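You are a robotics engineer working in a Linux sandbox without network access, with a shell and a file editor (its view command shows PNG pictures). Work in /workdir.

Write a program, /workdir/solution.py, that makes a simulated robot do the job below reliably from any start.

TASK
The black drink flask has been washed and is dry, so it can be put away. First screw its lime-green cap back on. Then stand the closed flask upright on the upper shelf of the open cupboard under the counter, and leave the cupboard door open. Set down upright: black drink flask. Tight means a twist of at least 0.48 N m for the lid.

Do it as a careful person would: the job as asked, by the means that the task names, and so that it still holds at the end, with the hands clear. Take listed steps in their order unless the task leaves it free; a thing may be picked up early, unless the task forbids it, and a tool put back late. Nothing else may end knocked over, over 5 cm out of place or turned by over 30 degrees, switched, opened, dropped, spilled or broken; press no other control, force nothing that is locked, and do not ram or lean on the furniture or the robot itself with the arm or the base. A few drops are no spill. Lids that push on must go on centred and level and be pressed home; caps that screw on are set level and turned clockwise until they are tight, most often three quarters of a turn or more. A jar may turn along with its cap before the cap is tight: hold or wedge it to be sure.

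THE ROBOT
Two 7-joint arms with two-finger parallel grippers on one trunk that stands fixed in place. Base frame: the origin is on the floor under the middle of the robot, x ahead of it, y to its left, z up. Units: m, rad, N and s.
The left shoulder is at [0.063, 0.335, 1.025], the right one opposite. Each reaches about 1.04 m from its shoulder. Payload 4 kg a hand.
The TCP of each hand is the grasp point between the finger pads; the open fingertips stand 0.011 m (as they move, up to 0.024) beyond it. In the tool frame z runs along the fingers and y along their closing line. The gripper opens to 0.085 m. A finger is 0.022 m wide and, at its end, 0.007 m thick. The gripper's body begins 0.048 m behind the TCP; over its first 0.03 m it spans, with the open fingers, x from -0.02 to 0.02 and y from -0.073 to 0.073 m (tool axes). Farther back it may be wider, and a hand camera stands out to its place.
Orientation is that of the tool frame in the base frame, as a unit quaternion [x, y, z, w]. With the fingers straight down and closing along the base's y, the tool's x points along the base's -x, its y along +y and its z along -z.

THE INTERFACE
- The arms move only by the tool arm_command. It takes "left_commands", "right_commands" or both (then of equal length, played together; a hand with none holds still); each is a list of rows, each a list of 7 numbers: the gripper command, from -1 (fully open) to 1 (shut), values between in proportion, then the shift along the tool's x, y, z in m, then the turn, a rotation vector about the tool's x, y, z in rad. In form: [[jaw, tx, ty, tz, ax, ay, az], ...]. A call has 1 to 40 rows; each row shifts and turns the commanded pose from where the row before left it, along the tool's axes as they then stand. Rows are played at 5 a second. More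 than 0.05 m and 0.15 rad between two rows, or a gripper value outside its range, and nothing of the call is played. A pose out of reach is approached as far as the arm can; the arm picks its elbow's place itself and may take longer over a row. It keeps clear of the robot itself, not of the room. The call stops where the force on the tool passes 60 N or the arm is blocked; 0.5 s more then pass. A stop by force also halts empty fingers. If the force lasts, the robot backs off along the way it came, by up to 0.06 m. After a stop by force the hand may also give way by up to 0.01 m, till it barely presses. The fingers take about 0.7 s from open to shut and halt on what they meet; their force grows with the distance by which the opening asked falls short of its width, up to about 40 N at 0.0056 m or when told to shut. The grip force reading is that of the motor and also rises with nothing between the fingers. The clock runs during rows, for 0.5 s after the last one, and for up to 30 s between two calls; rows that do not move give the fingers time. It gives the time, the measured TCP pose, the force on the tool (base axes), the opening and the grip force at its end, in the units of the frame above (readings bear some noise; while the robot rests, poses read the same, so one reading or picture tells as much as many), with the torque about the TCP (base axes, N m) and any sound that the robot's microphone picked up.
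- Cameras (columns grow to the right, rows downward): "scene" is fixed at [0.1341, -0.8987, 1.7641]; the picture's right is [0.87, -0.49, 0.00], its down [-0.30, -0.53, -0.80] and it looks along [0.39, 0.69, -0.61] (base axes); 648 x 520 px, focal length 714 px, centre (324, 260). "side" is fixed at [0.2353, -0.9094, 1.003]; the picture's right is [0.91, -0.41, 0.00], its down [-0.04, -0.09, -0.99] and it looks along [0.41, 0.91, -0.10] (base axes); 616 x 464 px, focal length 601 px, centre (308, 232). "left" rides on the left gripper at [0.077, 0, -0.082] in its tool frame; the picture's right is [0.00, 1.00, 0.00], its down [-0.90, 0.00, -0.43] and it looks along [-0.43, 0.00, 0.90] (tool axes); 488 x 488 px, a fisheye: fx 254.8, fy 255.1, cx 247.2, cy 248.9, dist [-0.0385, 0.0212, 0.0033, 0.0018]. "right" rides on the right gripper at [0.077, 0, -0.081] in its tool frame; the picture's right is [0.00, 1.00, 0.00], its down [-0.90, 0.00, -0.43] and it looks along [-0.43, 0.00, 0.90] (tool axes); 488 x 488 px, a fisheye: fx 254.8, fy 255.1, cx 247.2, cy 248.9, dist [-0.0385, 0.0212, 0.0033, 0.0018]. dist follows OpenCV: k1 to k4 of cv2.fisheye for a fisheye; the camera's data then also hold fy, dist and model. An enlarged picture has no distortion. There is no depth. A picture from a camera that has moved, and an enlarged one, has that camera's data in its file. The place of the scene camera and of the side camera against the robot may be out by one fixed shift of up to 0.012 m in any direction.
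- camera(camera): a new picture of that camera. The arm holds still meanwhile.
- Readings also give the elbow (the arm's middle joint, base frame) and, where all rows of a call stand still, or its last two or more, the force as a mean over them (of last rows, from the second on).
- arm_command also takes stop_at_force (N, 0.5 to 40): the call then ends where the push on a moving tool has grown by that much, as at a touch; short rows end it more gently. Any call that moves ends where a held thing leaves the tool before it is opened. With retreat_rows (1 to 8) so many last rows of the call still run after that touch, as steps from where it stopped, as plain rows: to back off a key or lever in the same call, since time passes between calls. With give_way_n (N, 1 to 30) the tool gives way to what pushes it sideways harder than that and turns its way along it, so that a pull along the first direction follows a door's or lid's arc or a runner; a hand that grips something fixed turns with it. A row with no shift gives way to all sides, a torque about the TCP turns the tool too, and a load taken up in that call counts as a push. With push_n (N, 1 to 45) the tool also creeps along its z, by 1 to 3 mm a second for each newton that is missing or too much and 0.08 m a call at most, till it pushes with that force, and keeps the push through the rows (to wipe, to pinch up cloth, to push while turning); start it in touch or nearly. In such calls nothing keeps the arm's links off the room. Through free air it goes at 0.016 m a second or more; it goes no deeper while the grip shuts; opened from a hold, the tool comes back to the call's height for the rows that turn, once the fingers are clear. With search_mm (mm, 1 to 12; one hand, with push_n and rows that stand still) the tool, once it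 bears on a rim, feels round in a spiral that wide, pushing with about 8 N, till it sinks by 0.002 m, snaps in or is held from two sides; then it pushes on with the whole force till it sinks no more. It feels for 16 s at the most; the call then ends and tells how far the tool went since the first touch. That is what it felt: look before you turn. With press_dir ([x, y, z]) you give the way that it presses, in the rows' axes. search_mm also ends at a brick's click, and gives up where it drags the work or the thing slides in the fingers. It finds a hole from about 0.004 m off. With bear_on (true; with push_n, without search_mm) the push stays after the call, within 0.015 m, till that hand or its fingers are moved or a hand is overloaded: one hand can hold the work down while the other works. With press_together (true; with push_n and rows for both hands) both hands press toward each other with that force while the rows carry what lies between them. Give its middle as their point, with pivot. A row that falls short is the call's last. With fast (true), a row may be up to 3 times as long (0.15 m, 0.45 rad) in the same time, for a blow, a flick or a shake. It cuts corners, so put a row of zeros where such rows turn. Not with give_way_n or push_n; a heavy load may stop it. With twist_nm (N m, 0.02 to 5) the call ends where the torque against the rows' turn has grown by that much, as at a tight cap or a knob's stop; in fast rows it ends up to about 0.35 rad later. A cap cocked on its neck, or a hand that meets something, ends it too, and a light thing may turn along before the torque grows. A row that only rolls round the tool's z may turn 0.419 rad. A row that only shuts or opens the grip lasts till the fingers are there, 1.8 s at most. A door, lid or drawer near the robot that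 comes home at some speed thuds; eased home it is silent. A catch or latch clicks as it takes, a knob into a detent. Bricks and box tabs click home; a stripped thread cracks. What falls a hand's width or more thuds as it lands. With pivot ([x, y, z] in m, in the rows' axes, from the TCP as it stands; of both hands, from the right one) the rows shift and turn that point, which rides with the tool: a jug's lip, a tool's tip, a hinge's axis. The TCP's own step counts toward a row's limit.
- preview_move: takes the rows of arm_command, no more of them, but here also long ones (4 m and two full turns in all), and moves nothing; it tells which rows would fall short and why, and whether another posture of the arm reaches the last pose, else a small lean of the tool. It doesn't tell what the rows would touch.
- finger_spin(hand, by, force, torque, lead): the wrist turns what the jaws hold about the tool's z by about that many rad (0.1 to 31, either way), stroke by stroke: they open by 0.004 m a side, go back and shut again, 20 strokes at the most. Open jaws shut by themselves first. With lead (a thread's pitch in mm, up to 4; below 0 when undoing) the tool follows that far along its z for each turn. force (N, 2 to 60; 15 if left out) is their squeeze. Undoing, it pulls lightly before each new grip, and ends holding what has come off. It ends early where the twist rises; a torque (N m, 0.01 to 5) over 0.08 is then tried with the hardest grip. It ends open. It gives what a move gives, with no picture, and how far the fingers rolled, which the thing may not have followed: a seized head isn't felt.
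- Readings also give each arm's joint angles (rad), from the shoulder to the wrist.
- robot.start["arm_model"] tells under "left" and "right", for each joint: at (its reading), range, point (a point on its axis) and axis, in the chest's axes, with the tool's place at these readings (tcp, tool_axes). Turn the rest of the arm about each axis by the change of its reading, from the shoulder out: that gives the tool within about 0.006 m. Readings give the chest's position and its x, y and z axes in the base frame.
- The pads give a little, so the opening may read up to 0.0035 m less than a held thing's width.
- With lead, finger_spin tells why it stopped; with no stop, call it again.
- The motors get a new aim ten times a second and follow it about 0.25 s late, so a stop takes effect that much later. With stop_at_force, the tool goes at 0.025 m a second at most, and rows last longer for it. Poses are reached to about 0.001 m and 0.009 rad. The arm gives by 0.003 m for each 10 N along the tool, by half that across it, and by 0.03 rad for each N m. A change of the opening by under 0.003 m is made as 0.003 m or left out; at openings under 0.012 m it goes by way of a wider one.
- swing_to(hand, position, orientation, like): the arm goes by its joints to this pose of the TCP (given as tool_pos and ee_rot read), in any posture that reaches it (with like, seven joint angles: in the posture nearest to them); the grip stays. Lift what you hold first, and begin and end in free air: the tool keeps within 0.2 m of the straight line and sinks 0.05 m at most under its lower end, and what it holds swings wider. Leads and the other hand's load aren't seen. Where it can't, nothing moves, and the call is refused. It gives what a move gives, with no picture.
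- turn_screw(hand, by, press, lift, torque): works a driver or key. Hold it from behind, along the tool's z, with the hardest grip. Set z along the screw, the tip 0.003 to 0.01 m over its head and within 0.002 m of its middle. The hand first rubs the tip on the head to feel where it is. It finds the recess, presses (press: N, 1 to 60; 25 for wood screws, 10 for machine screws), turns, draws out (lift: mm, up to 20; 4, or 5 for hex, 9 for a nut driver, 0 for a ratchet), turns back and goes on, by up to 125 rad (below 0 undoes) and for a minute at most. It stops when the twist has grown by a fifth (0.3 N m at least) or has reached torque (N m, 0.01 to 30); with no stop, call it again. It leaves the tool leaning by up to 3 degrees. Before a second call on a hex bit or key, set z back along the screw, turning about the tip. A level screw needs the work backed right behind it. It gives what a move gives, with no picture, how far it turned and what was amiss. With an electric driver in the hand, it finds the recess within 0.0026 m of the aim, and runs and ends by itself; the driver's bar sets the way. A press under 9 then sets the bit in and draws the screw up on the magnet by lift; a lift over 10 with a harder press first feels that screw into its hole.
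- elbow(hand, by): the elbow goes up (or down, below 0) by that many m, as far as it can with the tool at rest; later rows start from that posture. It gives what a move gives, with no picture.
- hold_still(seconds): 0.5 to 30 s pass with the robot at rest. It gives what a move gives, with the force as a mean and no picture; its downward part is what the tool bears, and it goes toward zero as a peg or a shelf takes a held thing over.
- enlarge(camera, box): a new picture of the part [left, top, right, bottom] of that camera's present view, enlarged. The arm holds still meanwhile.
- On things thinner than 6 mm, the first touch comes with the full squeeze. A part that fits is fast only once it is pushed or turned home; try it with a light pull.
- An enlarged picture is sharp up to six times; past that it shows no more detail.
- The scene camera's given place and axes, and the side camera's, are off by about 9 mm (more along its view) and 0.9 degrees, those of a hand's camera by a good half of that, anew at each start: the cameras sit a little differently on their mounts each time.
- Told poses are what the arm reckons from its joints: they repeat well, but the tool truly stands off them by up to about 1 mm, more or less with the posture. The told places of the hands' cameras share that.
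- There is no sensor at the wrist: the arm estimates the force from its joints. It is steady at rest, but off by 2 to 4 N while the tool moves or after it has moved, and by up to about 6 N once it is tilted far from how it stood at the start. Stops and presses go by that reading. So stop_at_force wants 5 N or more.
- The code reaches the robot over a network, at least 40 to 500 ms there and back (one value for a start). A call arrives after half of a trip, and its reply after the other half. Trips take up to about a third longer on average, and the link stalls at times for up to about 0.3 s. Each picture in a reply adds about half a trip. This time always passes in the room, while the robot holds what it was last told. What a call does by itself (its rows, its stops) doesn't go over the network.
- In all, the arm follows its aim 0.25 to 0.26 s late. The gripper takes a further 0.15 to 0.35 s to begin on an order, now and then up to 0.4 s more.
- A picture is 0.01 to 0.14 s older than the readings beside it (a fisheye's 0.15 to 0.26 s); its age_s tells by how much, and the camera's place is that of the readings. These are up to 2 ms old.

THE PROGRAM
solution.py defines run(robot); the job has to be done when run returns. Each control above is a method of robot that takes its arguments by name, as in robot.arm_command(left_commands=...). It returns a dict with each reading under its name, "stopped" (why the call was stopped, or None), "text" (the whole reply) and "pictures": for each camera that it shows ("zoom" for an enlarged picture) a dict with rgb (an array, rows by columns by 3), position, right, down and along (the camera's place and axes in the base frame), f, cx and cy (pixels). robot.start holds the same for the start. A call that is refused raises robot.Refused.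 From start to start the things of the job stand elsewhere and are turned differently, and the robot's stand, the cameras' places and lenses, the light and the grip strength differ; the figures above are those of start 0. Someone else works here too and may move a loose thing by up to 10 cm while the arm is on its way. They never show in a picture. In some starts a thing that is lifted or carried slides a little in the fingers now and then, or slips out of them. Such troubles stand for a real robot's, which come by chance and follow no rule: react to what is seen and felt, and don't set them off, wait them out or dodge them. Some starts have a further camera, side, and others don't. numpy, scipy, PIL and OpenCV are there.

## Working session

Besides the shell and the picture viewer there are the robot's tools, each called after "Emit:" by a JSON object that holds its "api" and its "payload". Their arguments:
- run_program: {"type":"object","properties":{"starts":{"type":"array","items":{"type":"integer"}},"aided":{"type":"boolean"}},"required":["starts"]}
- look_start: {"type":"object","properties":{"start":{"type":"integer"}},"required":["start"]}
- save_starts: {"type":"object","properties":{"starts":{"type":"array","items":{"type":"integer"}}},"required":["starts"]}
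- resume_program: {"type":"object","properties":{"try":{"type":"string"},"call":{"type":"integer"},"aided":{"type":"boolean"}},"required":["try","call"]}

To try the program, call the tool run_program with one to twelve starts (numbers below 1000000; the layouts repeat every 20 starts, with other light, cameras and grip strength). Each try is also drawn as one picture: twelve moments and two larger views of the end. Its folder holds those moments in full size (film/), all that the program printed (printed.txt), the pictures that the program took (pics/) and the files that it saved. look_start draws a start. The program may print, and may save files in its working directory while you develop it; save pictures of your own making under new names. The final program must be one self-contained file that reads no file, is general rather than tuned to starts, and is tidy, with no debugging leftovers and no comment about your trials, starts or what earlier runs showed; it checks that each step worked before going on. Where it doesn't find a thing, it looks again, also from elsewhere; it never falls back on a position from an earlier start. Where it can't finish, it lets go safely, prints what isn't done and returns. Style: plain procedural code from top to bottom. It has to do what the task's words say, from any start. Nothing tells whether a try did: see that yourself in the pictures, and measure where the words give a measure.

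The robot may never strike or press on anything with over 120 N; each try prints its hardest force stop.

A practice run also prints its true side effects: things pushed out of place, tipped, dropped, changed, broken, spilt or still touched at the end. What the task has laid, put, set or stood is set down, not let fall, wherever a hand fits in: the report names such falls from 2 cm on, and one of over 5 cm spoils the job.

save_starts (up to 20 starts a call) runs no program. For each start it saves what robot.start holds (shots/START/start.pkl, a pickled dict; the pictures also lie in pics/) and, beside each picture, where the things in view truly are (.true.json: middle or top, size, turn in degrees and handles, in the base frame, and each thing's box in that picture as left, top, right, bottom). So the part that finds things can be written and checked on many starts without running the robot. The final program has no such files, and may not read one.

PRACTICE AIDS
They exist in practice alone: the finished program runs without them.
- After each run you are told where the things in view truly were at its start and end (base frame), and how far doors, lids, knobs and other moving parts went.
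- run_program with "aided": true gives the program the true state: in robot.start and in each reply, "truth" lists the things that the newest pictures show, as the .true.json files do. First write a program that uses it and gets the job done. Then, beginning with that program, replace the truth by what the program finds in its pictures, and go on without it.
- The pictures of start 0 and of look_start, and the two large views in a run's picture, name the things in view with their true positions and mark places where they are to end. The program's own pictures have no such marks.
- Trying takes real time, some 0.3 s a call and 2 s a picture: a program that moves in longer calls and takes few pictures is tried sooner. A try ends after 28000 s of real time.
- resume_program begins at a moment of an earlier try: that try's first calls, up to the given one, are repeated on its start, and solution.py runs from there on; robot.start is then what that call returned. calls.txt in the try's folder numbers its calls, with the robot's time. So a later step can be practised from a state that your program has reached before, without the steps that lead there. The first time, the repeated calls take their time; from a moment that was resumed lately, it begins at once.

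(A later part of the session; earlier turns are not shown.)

View /workdir/view/a.png

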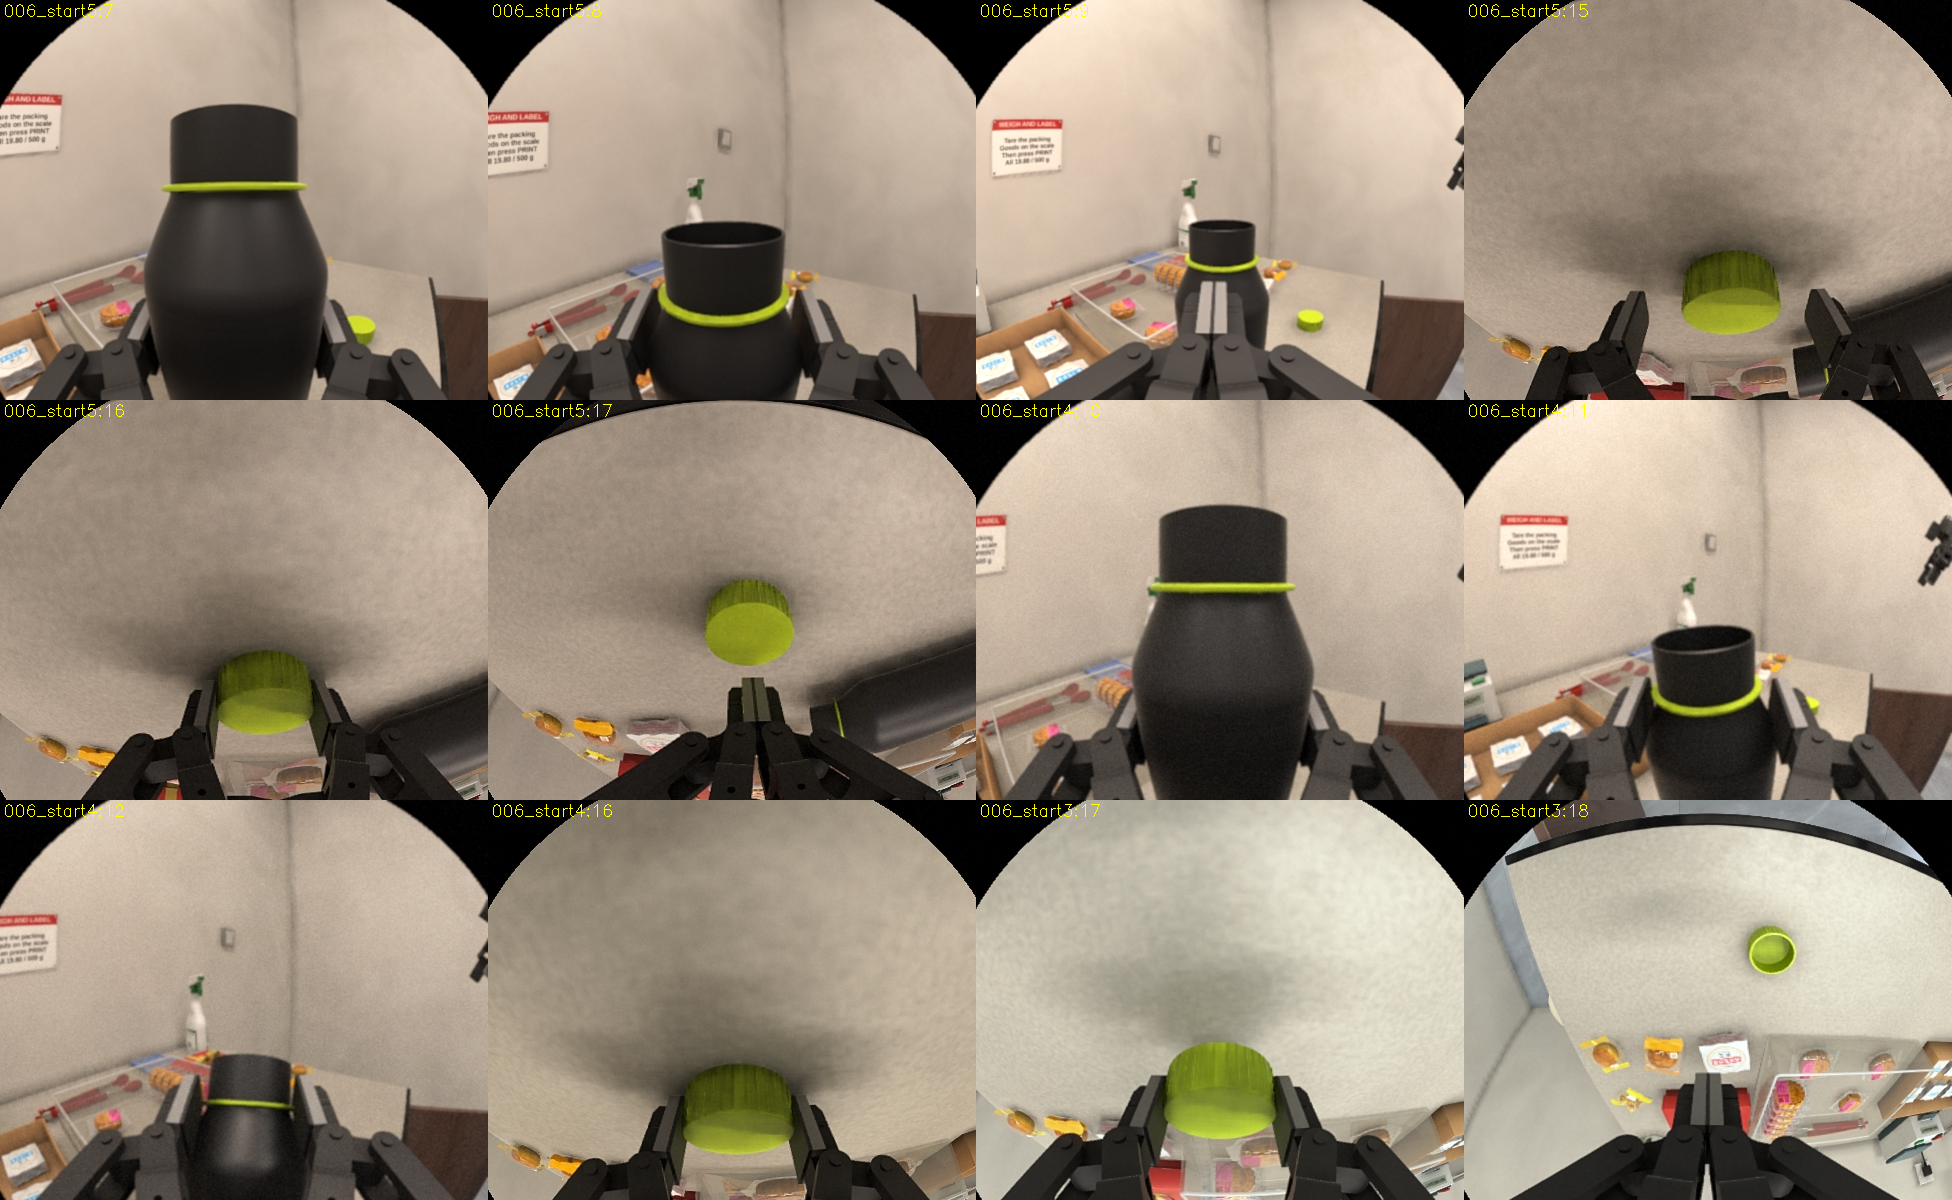

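```bash
cd /workdir; ls; ls src dev runs; cat src/a_head.py src/b_vision.py
```

```text
__pycache__
dev
pics
runs
shots
solution.py
src
start0
view
dev:
ba.pkl
ba.py
base.py
cam.py
env.py
f1.py
fcal.py
hook.py
k2.py
kin.py
lg.py
lime.py
mk.sh
mont.py
o1.py
o2.py
pics.py
t1.py
t2.py
tr.py
v1.py
v2.py
x1.py

runs:
002_start13
003_start13
004_start0
004_start1
004_start2
004_start3
004_start4
004_start5
004_start6
004_start7
004_start8
004_start9
005_start13
006_start1
006_start13
006_start2
006_start3
006_start4
006_start5

src:
a_head.py
b_vision.py
c_motion.py
d_job.py
"""Screw the lime cap onto the black flask, then stand the flask on the upper cupboard shelf.

The left hand holds the flask on the counter while the right hand seats and tightens the cap.
The right hand then takes the flask from the side and sets it on a free part of the shelf.
"""
import cv2
import numpy as np
from scipy.ndimage import gaussian_filter, map_coordinates
from scipy.optimize import least_squares, minimize
from scipy.spatial.transform import Rotation

# Sizes of the furniture and of the things (m).
COUNTER_Z = 0.750
SHELF_Z = 0.444
RAIL_Z = 0.698
FLASK_R, BODY_H, FLASK_H, NECK_R = 0.034, 0.180, 0.233, 0.022
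RING_R, RING_H, RING_UP = 0.0245, 0.003, 0.211
CAP_R, CAP_H = 0.025, 0.022

# The robot.
SHOULDER = {"left": np.array([0.063, 0.335, 1.025]), "right": np.array([0.063, -0.335, 1.025])}
HAND_LENGTH = 0.31
FULL_OPENING = 0.085
OPEN, SHUT = -1.0, 1.0
UP = np.array([0.0, 0.0, 1.0])

now = {}
jaws = {}
mount = {}


class Failed(Exception):
    """A step did not work and cannot be put right."""


# ---------------------------------------------------------------- pictures

def project(view, points):
    """Pixel (column, row) of points in the base frame."""
    c = (np.asarray(points) - view["position"]) @ view["axes"].T
    r = np.maximum(np.hypot(c[..., 0], c[..., 1]), 1e-9)
    t = np.arctan2(r, c[..., 2])
    scale = t * np.polyval(np.r_[view["dist"][::-1], 1.0], t * t) / r
    return c[..., :2] * scale[..., None] * view["f"] + view["centre"]


def rays(view, pixels):
    """Unit rays in the base frame through pixels (column, row)."""
    xy = (np.asarray(pixels, float) - view["centre"]) / view["f"]
    bent = np.maximum(np.linalg.norm(xy, axis=-1), 1e-9)
    t = bent.copy()
    for _ in range(8):
        t = bent / np.polyval(np.r_[view["dist"][::-1], 1.0], np.minimum(t, 1.2) ** 2)
    return np.concatenate([xy * (np.sin(t) / bent)[..., None], np.cos(t)[..., None]], -1) @ view["axes"]


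def sample(view, image, points):
    """Values of an image at points in the base frame; NaN where they are out of view."""
    uv = project(view, points)
    return map_coordinates(image, [uv[..., 1], uv[..., 0]], order=1, cval=np.nan)


def make_view(picture, tcp, rot, shift):
    """A hand camera's picture, white balanced, with its place corrected by the mount's shift."""
    axes = np.array([picture["right"], picture["down"], picture["along"]], float)
    view = {"position": np.asarray(picture["position"]) + shift @ axes, "axes": axes, "tcp": tcp, "rot": rot,
            "f": np.array([picture["f"], picture["fy"]]), "dist": np.asarray(picture["dist"]),
            "centre": np.array([picture["cx"], picture["cy"]]) - 0.5}
    rgb = picture["rgb"].astype(np.float32)
    high, low = rgb.max(2), rgb.min(2)
    plain = (high - low < 0.33 * high) & (high >= np.percentile(high, 65))
    view["rgb"] = rgb / np.median(rgb[plain], axis=0)
    view["grey"] = gaussian_filter(view["rgb"].mean(2), 0.6)

    # The scene is what lies inside the lens's circle and is not behind the fingers or the palm.
    pixels = np.dstack(np.meshgrid(np.arange(rgb.shape[1]), np.arange(rgb.shape[0])))
    view["rays"] = rays(view, pixels)
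    eye, d = (view["position"] - tcp) @ rot, view["rays"] @ rot
    hit = eye + d * (eye[0] / np.maximum(-d[..., 0], 1e-6))[..., None]
    hand = (hit[..., 2] < -0.035) | ((hit[..., 2] < 0.03) & (abs(hit[..., 1]) > 0.036) & (abs(hit[..., 1]) < 0.12))
    view["lens"] = np.linalg.norm(pixels - view["centre"], axis=2) < 0.57 * rgb.shape[1]
    view["scene"] = np.where(view["lens"] & ~hand, 1.0, np.nan)
    return view


def polish(score, start, step):
    """The parameters near start that give the best score, and that score."""
    simplex = start + np.vstack([np.zeros(len(start)), step * np.eye(len(start))])
    best = minimize(lambda p: -score(p[None])[0], start, method="Nelder-Mead",
                    options={"initial_simplex": simplex, "xatol": 2e-5})
    return best.x, -best.fun


def grid(*ranges):
    return np.stack(np.meshgrid(*[np.arange(*r) for r in ranges], indexing="ij"), -1).reshape(-1, len(ranges))


def mount_shift(views):
    """How far the camera sits from its told place, from the outline of the open finger pads."""
    points, outward = [], []
    for side in (-1, 1):
        y = side * FULL_OPENING / 2
        for t in np.linspace(0, 1, 8):
            points += [[0.014 * t - 0.007, y, 0.011], [-0.011, y, 0.026 * t - 0.02]]
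            outward += [[0, -0.7 * side, 0.7], [0, -side, 0]]
        for t in np.linspace(0.002, 0.005, 4):
            points.append([0.0105, y + side * t, 0.0105])
            outward.append([0, 0, 1])
    view = views[0]
    points, outward = view["tcp"] + np.array(points) @ view["rot"].T, np.array(outward) @ view["rot"].T
    brightest = np.max([np.minimum(v["grey"], 1.0) for v in views], axis=0)

    def score(shifts, width):
        moved = points - (shifts @ view["axes"])[:, None]
        step = sample(view, brightest, moved + width * outward) - sample(view, brightest, moved - width * outward)
        return np.nan_to_num(step).mean(1)

    shifts = grid((-0.02, 0.021, 0.001), (-0.02, 0.021, 0.001), (-0.034, 0.035, 0.002))
    return polish(lambda s: score(s, 0.0006), shifts[np.argmax(score(shifts, 0.0012))], 0.001)


def lime_blobs(view):
    """The lime-green patches of a picture as masks, the largest first."""
    hue, saturation, value = cv2.split(cv2.cvtColor(cv2.GaussianBlur(view["rgb"], (0, 0), 0.6), cv2.COLOR_RGB2HSV))
    chroma = saturation * value
    wide = (hue > 57) & (hue < 95) & (saturation > 0.3) & (chroma > 0.07) & view["lens"]
    sure = wide & (hue > 63.5) & (hue < 82) & (saturation > 0.45)
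    wide &= chroma > 0.45 * cv2.dilate(chroma * wide, np.ones((3, 3)))
    count, labels = cv2.connectedComponents(wide.astype(np.uint8))
    blobs = [labels == k for k in range(1, count) if (labels == k).sum() >= 12]
    return sorted((b for b in blobs if sure[b].mean() > 0.15), key=lambda b: -b.sum())


def fit_disc(view, blob, guess, radius, height, spread, lean=1e-4, lower_half=False):
    """Fit the outline of a short upright cylinder to a patch: its middle, its axis and the misfit (m).

    spread (m) and lean (rad) say how far the middle may be from the guess and the axis from upright.
    """
    seen = view["rays"][blob]
    ahead = seen.mean(0) / np.linalg.norm(seen.mean(0))
    right = np.cross(ahead, UP) / np.linalg.norm(np.cross(ahead, UP))
    angles = np.linspace(np.pi, 2 * np.pi, 17) if lower_half else np.linspace(0, 2 * np.pi, 32, endpoint=False)
    ways = np.outer(np.cos(angles), right) + np.outer(np.sin(angles), np.cross(right, ahead))
    reach = seen @ ways.T / (seen @ ahead)[:, None]
    inner = cv2.erode(view["lens"].astype(np.uint8), np.ones((5, 5)), borderValue=0)[blob] > 0
    whole = inner[reach.argmax(0)]
    turn = np.linspace(0, 2 * np.pi, 90, endpoint=False)
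    rims = np.array([[radius * np.cos(t), radius * np.sin(t), z] for t in turn for z in (-height / 2, height / 2)])

    def misfit(p):
        d = p[:3] + Rotation.from_rotvec([p[3], p[4], 0]).apply(rims) - view["position"]
        return ((d @ ways.T / (d @ ahead)[:, None]).max(0) - reach.max(0))[whole] * view["f"][0]

    p = start = np.r_[guess, 0.0, 0.0]
    sigma = np.r_[np.broadcast_to(spread, 3), lean, lean]
    for loss in ("soft_l1", "cauchy"):
        p = least_squares(lambda q: np.r_[misfit(q), np.sinh((q - start) / sigma / 20) * 20], p,
                          loss=loss, x_scale=np.minimum(sigma, 0.01)).x
    error = np.percentile(abs(misfit(p)), 75) if whole.sum() >= 6 else np.inf
    distance = np.linalg.norm(p[:3] - view["position"])
    return p[:3], Rotation.from_rotvec([p[3], p[4], 0]).apply(UP), error * distance / view["f"][0]


def find_cap(view):
    """Middle of the cap where it stands on the counter, or None."""
    for blob in lime_blobs(view)[:4]:
        ray = view["rays"][blob].mean(0)
        if ray[2] > -0.1:
            continue
        guess = view["position"] + ray * (COUNTER_Z + CAP_H / 2 - view["position"][2]) / ray[2]
        middle, _, error = fit_disc(view, blob, guess, CAP_R, CAP_H, [0.05, 0.05, 0.0002])
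        if error < 0.003 and abs(middle[2] - guess[2]) < 0.004:
            return np.r_[middle[:2], guess[2]]
    return None


def find_flask(view, near=None):
    """Foot of the flask where it stands on the counter, from its dark outline and lime neck, or None."""
    heights = COUNTER_Z + np.r_[np.linspace(0.01, BODY_H - 0.005, 14), 0.19, 0.2, 0.218, 0.228]
    radii = np.interp(heights - COUNTER_Z, [BODY_H, RING_UP], [FLASK_R, NECK_R + 0.001])
    shade = np.log(np.clip(view["grey"], 0.12, 0.8)) * view["scene"]
    blobs = lime_blobs(view)
    lime = np.any(blobs, axis=0) if blobs else np.zeros(shade.shape, bool)
    lime = cv2.dilate(lime.astype(np.float32), np.ones((7, 7)))

    def outline(places, width):
        toward = view["position"][:2] - places
        distance = np.maximum(np.linalg.norm(toward, axis=1), 0.05)[:, None, None]
        toward = toward[:, None] / distance
        sine = radii[:, None] / distance
        total = 0.0
        for side in (-1, 1):
            normal = toward * sine + side * toward[..., ::-1] * [1, -1] * np.sqrt(1 - sine ** 2)
            z = np.broadcast_to(heights[:, None], normal.shape[:2] + (1,))
            inside, outside = (sample(view, shade, np.concatenate([places[:, None] + normal * (radii[:, None] + w), z], 2))
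                               for w in (-width, width))
            total = total + np.nan_to_num(np.clip(outside - inside, -1, 1)).mean(1) / 2
        return total

    def has_ring(places):
        toward = view["position"][:2] - places
        front = places + RING_R * toward / np.maximum(np.linalg.norm(toward, axis=1), 0.05)[:, None]
        return sample(view, lime, np.c_[front, np.full(len(places), COUNTER_Z + RING_UP)]) > 0.5

    places = grid((0.5, 1.1, 0.004), (-0.6, 0.7, 0.004))
    if near is not None:
        places = places[np.linalg.norm(places - near[:2], axis=1) < 0.15]
    places = places[has_ring(places)]
    if not len(places):
        return None
    place = places[np.argmax(outline(places, 0.005))]
    width = 1.5 * np.linalg.norm(place - view["position"][:2]) / view["f"][0]
    place, _ = polish(lambda p: outline(p, max(width, 0.001)), place, 0.003)
    return np.r_[place, COUNTER_Z] if outline(place[None], 0.005)[0] > 0.35 else None


def find_corner(view):
    """The counter's front right corner (x, y) from its black edge strip, or None."""
    shade = np.log(np.clip(view["grey"], 0.1, 1.0)) * view["scene"]
    xs, ys = np.arange(0.45, 0.8, 0.001), np.arange(-0.7, 0.3, 0.002)
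    top = sample(view, shade, np.stack(np.broadcast_arrays(xs[:, None], ys, COUNTER_Z), -1))
    rise = np.nan_to_num(top[8:] - top[:-8])
    row = np.argmax(np.clip(rise, 0, None).sum(1))
    rows = np.arange(max(row - 12, 0), min(row + 13, len(rise)))
    step = rise[rows].max(0)
    end = np.argmin(np.cumsum(step - 0.55 * np.percentile(step, 80)))
    along = slice(end + 10, end + 200)
    if end < 10 or len(ys) - end < 100 or np.median(step[along]) < 0.6:
        return None
    weight = np.clip(rise[rows, along] - 0.7 * step[along], 1e-9, None)
    edge = np.median(xs[rows + 4] @ weight / weight.sum(0))
    return np.array([edge, ys[end]])
```

```bash
cd /workdir; cat src/c_motion.py src/d_job.py dev/hook.py dev/mk.sh dev/x1.py dev/lg.py dev/pics.py dev/env.py
```

```text
# ---------------------------------------------------------------- moving

def sideways(yaw, pitch=0.0):
    """Tool axes with the fingers level (pitch above 0: dipped) and the camera on top; degrees."""
    return Rotation.from_euler("ZY", [yaw, pitch], degrees=True).as_matrix() @ [[0, 0, 1], [0, -1, 0], [1, 0, 0]]


def downward(yaw, tilt=0.0):
    """Tool axes with the fingers down (tilt above 0: reaching out) and the camera on the near side; degrees."""
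    return sideways(yaw, 90 - tilt) * [-1, -1, 1]


def jaw_for(opening):
    return 1 - 2 * opening / FULL_OPENING


def pose(hand):
    return np.array(now[hand + "_tool_pos"]), Rotation.from_quat(now[hand + "_ee_rot"]).as_matrix()


def play(robot, hand, rows, **options):
    """Play rows with one hand; gives why the call was stopped, or None."""
    rows = [[float(v) for v in row] for row in rows]
    now.update(robot.arm_command(**{hand + "_commands": rows}, **options))
    jaws[hand] = rows[-1][0]
    return now["stopped"]


def rest(robot):
    now.update(robot.hold_still(seconds=0.5))


def move(robot, hand, position, rot=None, step=0.04, **options):
    """Go in a straight line, easing in and out; gives why the call was stopped, or None."""
    start, turned = pose(hand)
    shift = np.asarray(position) - start
    turn = Rotation.from_matrix(turned.T @ (turned if rot is None else rot)).as_rotvec()
    count = int(min(np.ceil(max(np.linalg.norm(shift) / step, np.linalg.norm(turn) / 0.13, 1)), 37))
    shares = np.convolve(np.ones(count), [1, 1, 1]) / (3 * count)
    rows = []
    for share in shares:
        rows.append([jaws[hand], *(turned.T @ shift * share), *(turn * share)])
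        turned = turned @ Rotation.from_rotvec(turn * share).as_matrix()
    return play(robot, hand, rows, **options)


def go(robot, hand, position, rot=None, step=0.04):
    """A move through free air that has to arrive."""
    stopped = move(robot, hand, position, rot, step)
    if stopped or np.linalg.norm(pose(hand)[0] - position) > 0.012:
        raise Failed(f"the {hand} hand did not get to {np.round(position, 3)} ({stopped or 'out of reach'})")


def swing(robot, hand, position, rot, like):
    now.update(robot.swing_to(hand=hand, position=[float(v) for v in position],
                              orientation=Rotation.from_matrix(rot).as_quat().tolist(), like=like))
    if now["stopped"] or np.linalg.norm(pose(hand)[0] - position) > 0.02:
        raise Failed(f"the {hand} arm did not swing to {np.round(position, 3)}")


def grip(robot, hand, jaw):
    """Work the fingers and give their opening once they have settled."""
    play(robot, hand, [[jaw, 0, 0, 0, 0, 0, 0]] * 4)
    return now[hand + "_width"]


def holds(hand, radius):
    return jaws[hand] == SHUT and 2 * radius - 0.008 < now[hand + "_width"] < 2 * radius + 0.004


def look(robot, hand):
    rest(robot)
    picture = robot.camera(camera=hand)["pictures"][hand]
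    return make_view(picture, *pose(hand), mount[hand])


def run(robot):
    now.update(robot.start)
    first = {}
    for hand in SHOULDER:
        jaws[hand], mount[hand] = OPEN, np.zeros(3)
        first[hand] = make_view(robot.start["pictures"][hand], *pose(hand), mount[hand])
    go(robot, "right", [0.5, -0.17, 1.05], downward(0, 30))
    swing(robot, "left", [0.5, 0.42, 1.1], sideways(-55, 10), [-0.91, 0.54, 0, 1.85, 1.91, -1.64, -0.71])
    for hand in SHOULDER:
        mount[hand], sc = mount_shift([look(robot, hand), first[hand]]); trace(hand, mount[hand], sc)
    view = look(robot, "right")
    corner, cap = find_corner(view), find_cap(view)
    flask = find_flask(look(robot, "left"))
    trace(corner, cap, flask)
    rot = sideways(-55, -10)
    ahead = sideways(-55)[:, 2]
    for back in (0.2, 0.11, 0.06, 0.005):
        go(robot, "left", flask + 0.15 * UP - back * ahead, rot)
        flask = find_flask(look(robot, "left"), flask); trace(flask)
    trace(grip(robot, "left", SHUT))
    trace(find_flask(look(robot, "left"), flask))
    rot = downward(0, 22)
    grip(robot, "right", OPEN)
    for up in (0.1, 0.04, 0.0):
        go(robot, "right", cap + (0.004 + up) * UP - 0.012 * rot[:, 2], rot)
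        cap = find_cap(look(robot, "right")); trace(cap)
    trace(grip(robot, "right", SHUT))
    look(robot, "right")
    spot = np.array([min(corner[0] + 0.08, 0.69), -0.2, COUNTER_Z])
    go(robot, "right", pose("right")[0] + 0.03 * UP)
    look(robot, "right")
    rot = downward(-10, 22)
    go(robot, "right", spot + 0.3 * UP - 0.012 * rot[:, 2], rot)
    look(robot, "right")
    go(robot, "left", pose("left")[0] + 0.015 * UP)
    look(robot, "left")
    ahead = sideways(-75)[:, 2]
    go(robot, "left", spot + 0.165 * UP - 0.005 * ahead, sideways(-75, -10))
    look(robot, "left")
    move(robot, "left", spot + 0.14 * UP - 0.005 * ahead, step=0.003, stop_at_force=7)
    grip(robot, "left", OPEN)
    grip(robot, "left", SHUT)
    look(robot, "left")
    go(robot, "right", spot + (FLASK_H + 0.015 + 0.006) * UP - 0.012 * rot[:, 2], rot)
    look(robot, "left"); look(robot, "right")


# ---- development only
import pickle as _pk
_run = run
class _Spy:
    def __init__(s, r): s.r = r; s.start = r.start; s.Refused = r.Refused; s.n = 0; s.P = []; s.log = open('log.txt', 'w')
    def __getattr__(s, name):
        def call(**k):
            s.n += 1
            try: o = getattr(s.r, name)(**k)
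            except s.Refused as e:
                s.log.write(f'{s.n} {name} REFUSED {e}\n'); raise
            if name in ('camera', 'enlarge'):
                h = k['camera']; p = dict(list(o['pictures'].values())[0]); p['hand'] = h; p['n'] = s.n; p['now'] = {a: b for a, b in now.items() if a not in ('pictures', 'arm_model')}
                if h in mount: p['tcp'], p['rot'] = pose(h); p['mount'] = mount[h].copy()
                p['truth'] = o.get('truth'); s.P.append(p); s.log.write(f'{s.n} {name} {h} pic{len(s.P)-1}\n')
            elif name == 'preview_move': s.log.write(f'{s.n} preview {o["text"]}\n')
            else:
                h = k.get('hand') or ('left' if 'left_commands' in k else 'right' if 'right_commands' in k else s.__dict__.get('h', 'right')); s.h = h
                extra = [l for l in o['text'].split('\n') if not l.startswith(('t:', 'left_', 'right_', 'chest', 'left joints', 'right joints'))]
                s.log.write(f"{s.n} {name[:5]} {h[0]} t={o['t']} p={o[h+'_tool_pos']} w={o[h+'_width']} g={o[h+'_gripper_force']} F={o[h+'_wrist_force']} T={o[h+'_wrist_torque']} q={np.round(o[h+'_joint angles'],2).tolist()} { {a:b for a,b in k.items() if not a.endswith('commands') and a not in ('hand','position','orientation','like','seconds')} or ''} {extra or ''}\n")
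            s.log.flush()
            return o
        return call
def run(robot):
    s = _Spy(robot)
    def trace(*a):
        s.log.write('   # ' + ' '.join(str(np.round(x, 4).tolist()) if isinstance(x, (np.ndarray, float, np.floating)) else str(x) for x in a) + '\n')
    globals()['trace'] = trace
    try: _run(s)
    finally:
        for p in s.P: p['png'] = cv2.imencode('.png', p.pop('rgb'))[1]
        _pk.dump(s.P, open('P.pkl', 'wb'))
cd /workdir; cat src/a_head.py src/b_vision.py src/c_motion.py ${1:-src/d_job.py} dev/hook.py > solution.py; python3 -m py_compile solution.py
def ring_in(view, guess):
    for b in lime_blobs(view)[:3]:
        m,a,e=fit_disc(view,b,guess,RING_R,RING_H,0.05,lower_half=True)
        if e<0.001 and np.linalg.norm(m-guess)<0.06: return m
def run(robot):
    now.update(robot.start)
    first = {}
    for hand in SHOULDER:
        jaws[hand], mount[hand] = OPEN, np.zeros(3)
        first[hand] = make_view(robot.start["pictures"][hand], *pose(hand), mount[hand])
    go(robot, "right", [0.5, -0.17, 1.05], downward(0, 30))
    swing(robot, "left", [0.5, 0.42, 1.1], sideways(-55, 10), [-0.91, 0.54, 0, 1.85, 1.91, -1.64, -0.71])
    for hand in SHOULDER:
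        mount[hand], sc = mount_shift([look(robot, hand), first[hand]])
    view = look(robot, "right")
    corner, cap = find_corner(view), find_cap(view)
    flask = find_flask(look(robot, "left"))
    rot = sideways(-55, -10)
    ahead = sideways(-55)[:, 2]
    for back in (0.2, 0.1, 0.005):
        go(robot, "left", flask + 0.15 * UP - back * ahead, rot)
        f2 = find_flask(look(robot, "left"), flask); 
        if np.linalg.norm(f2-flask)>0.03: print('flask moved',back,np.round(f2-flask,3))
        flask=f2
    grip(robot, "left", SHUT)
    def rep():
        v=look(robot,'left'); m=ring_in(v,v['tcp']+0.06*UP)
        print('F',now['t'],now['left_width'],now['left_gripper_force'],now['left_wrist_force'][2],None if m is None else np.round((m-v['tcp'])@v['rot']*1000,1),end=' | ')
    rep()
    for p in ([*pose('left')[0][:2],0.95],[corner[0]+0.1,0.35,0.95],[corner[0]+0.1,0.12,0.95],[corner[0]+0.1,0.35,0.95],[corner[0]+0.1,0.2,0.95],[corner[0]+0.1,0.35,0.95]):
        if move(robot,'left',np.array(p)): print(now['stopped'])
        rep()
    print()
    rot = downward(0, 22)
    for up in (0.1, 0.0):
        go(robot, "right", cap + (0.004 + up) * UP - 0.012 * rot[:, 2], rot)
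        c2 = find_cap(look(robot, "right"))
        if np.linalg.norm(c2-cap)>0.03: print('cap moved',up,np.round(c2-cap,3))
        cap=c2
    grip(robot, "right", SHUT)
    def rep():
        v=look(robot,'right'); m,a,e=fit_disc(v,lime_blobs(v)[0],v['tcp']+0.012*v['rot'][:,2],CAP_R,CAP_H,0.05,lean=0.3)
        print('C',now['right_width'],np.round((m-v['tcp'])@v['rot']*1000,1),np.round(a[:2],2),end=' | ')
    rep()
    for p in (pose('right')[0]+0.04*UP,[0.7,-0.2,1.0],[0.7,-0.05,1.0],[0.7,-0.2,0.9]):
        if move(robot,'right',np.array(p)): print(now['stopped'])
        rep()
import sys,re,glob
d=sorted(glob.glob(f'/workdir/runs/{sys.argv[1]}*'))[-1]
a=int(sys.argv[2]) if len(sys.argv)>2 else 0; b=int(sys.argv[3]) if len(sys.argv)>3 else 9999
n=0
for l in open(d+'/log.txt'):
    m=re.match(r'(\d+) ',l)
    if m: n=int(m.group(1))
    if not a<=n<=b or ' hold_' in l and 'H' not in sys.argv: continue
    if 'Q' not in sys.argv: l=re.sub(r' q=\[.*?\]','',l)
    if 'T' not in sys.argv: l=re.sub(r' T=\[.*?\]','',l)
    print(l.rstrip().replace(', ',','))
import sys,glob,pickle,cv2,numpy as np
def loadP(tag):
    d=sorted(glob.glob(f'/workdir/runs/{tag}*'))[-1]; P=pickle.load(open(d+'/P.pkl','rb'))
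    for p in P: p['rgb']=cv2.imdecode(p['png'],1)
    return P
if __name__=='__main__':
    ims=[]
    for a in sys.argv[1:]:
        tag,idx=a.split(':'); P=loadP(tag)
        for i in (range(len(P)) if idx=='all' else map(int,idx.split(','))):
            im=cv2.resize(P[i]['rgb'],(488,488))[:400].copy(); cv2.putText(im,f'{tag}:{i%len(P)}',(3,16),0,0.55,(255,255,0),1); ims.append(im)
    k=min(4,len(ims)) if len(ims)!=6 else 3
    while len(ims)%k: ims.append(ims[0]*0)
    cv2.imwrite('/workdir/view/a.png',np.vstack([np.hstack(ims[i:i+k]) for i in range(0,len(ims),k)])[...,::-1])
import pickle, json, time, glob, sys
sys.path.insert(0,'/workdir/dev')
from pics import loadP
exec(open('/workdir/src/a_head.py').read()+open('/workdir/src/b_vision.py').read()+open('/workdir/src/c_motion.py').read())
np.set_printoptions(precision=4,suppress=True,linewidth=160)
def V(p): return make_view(p,p['tcp'],p['rot'],p['mount'])
```

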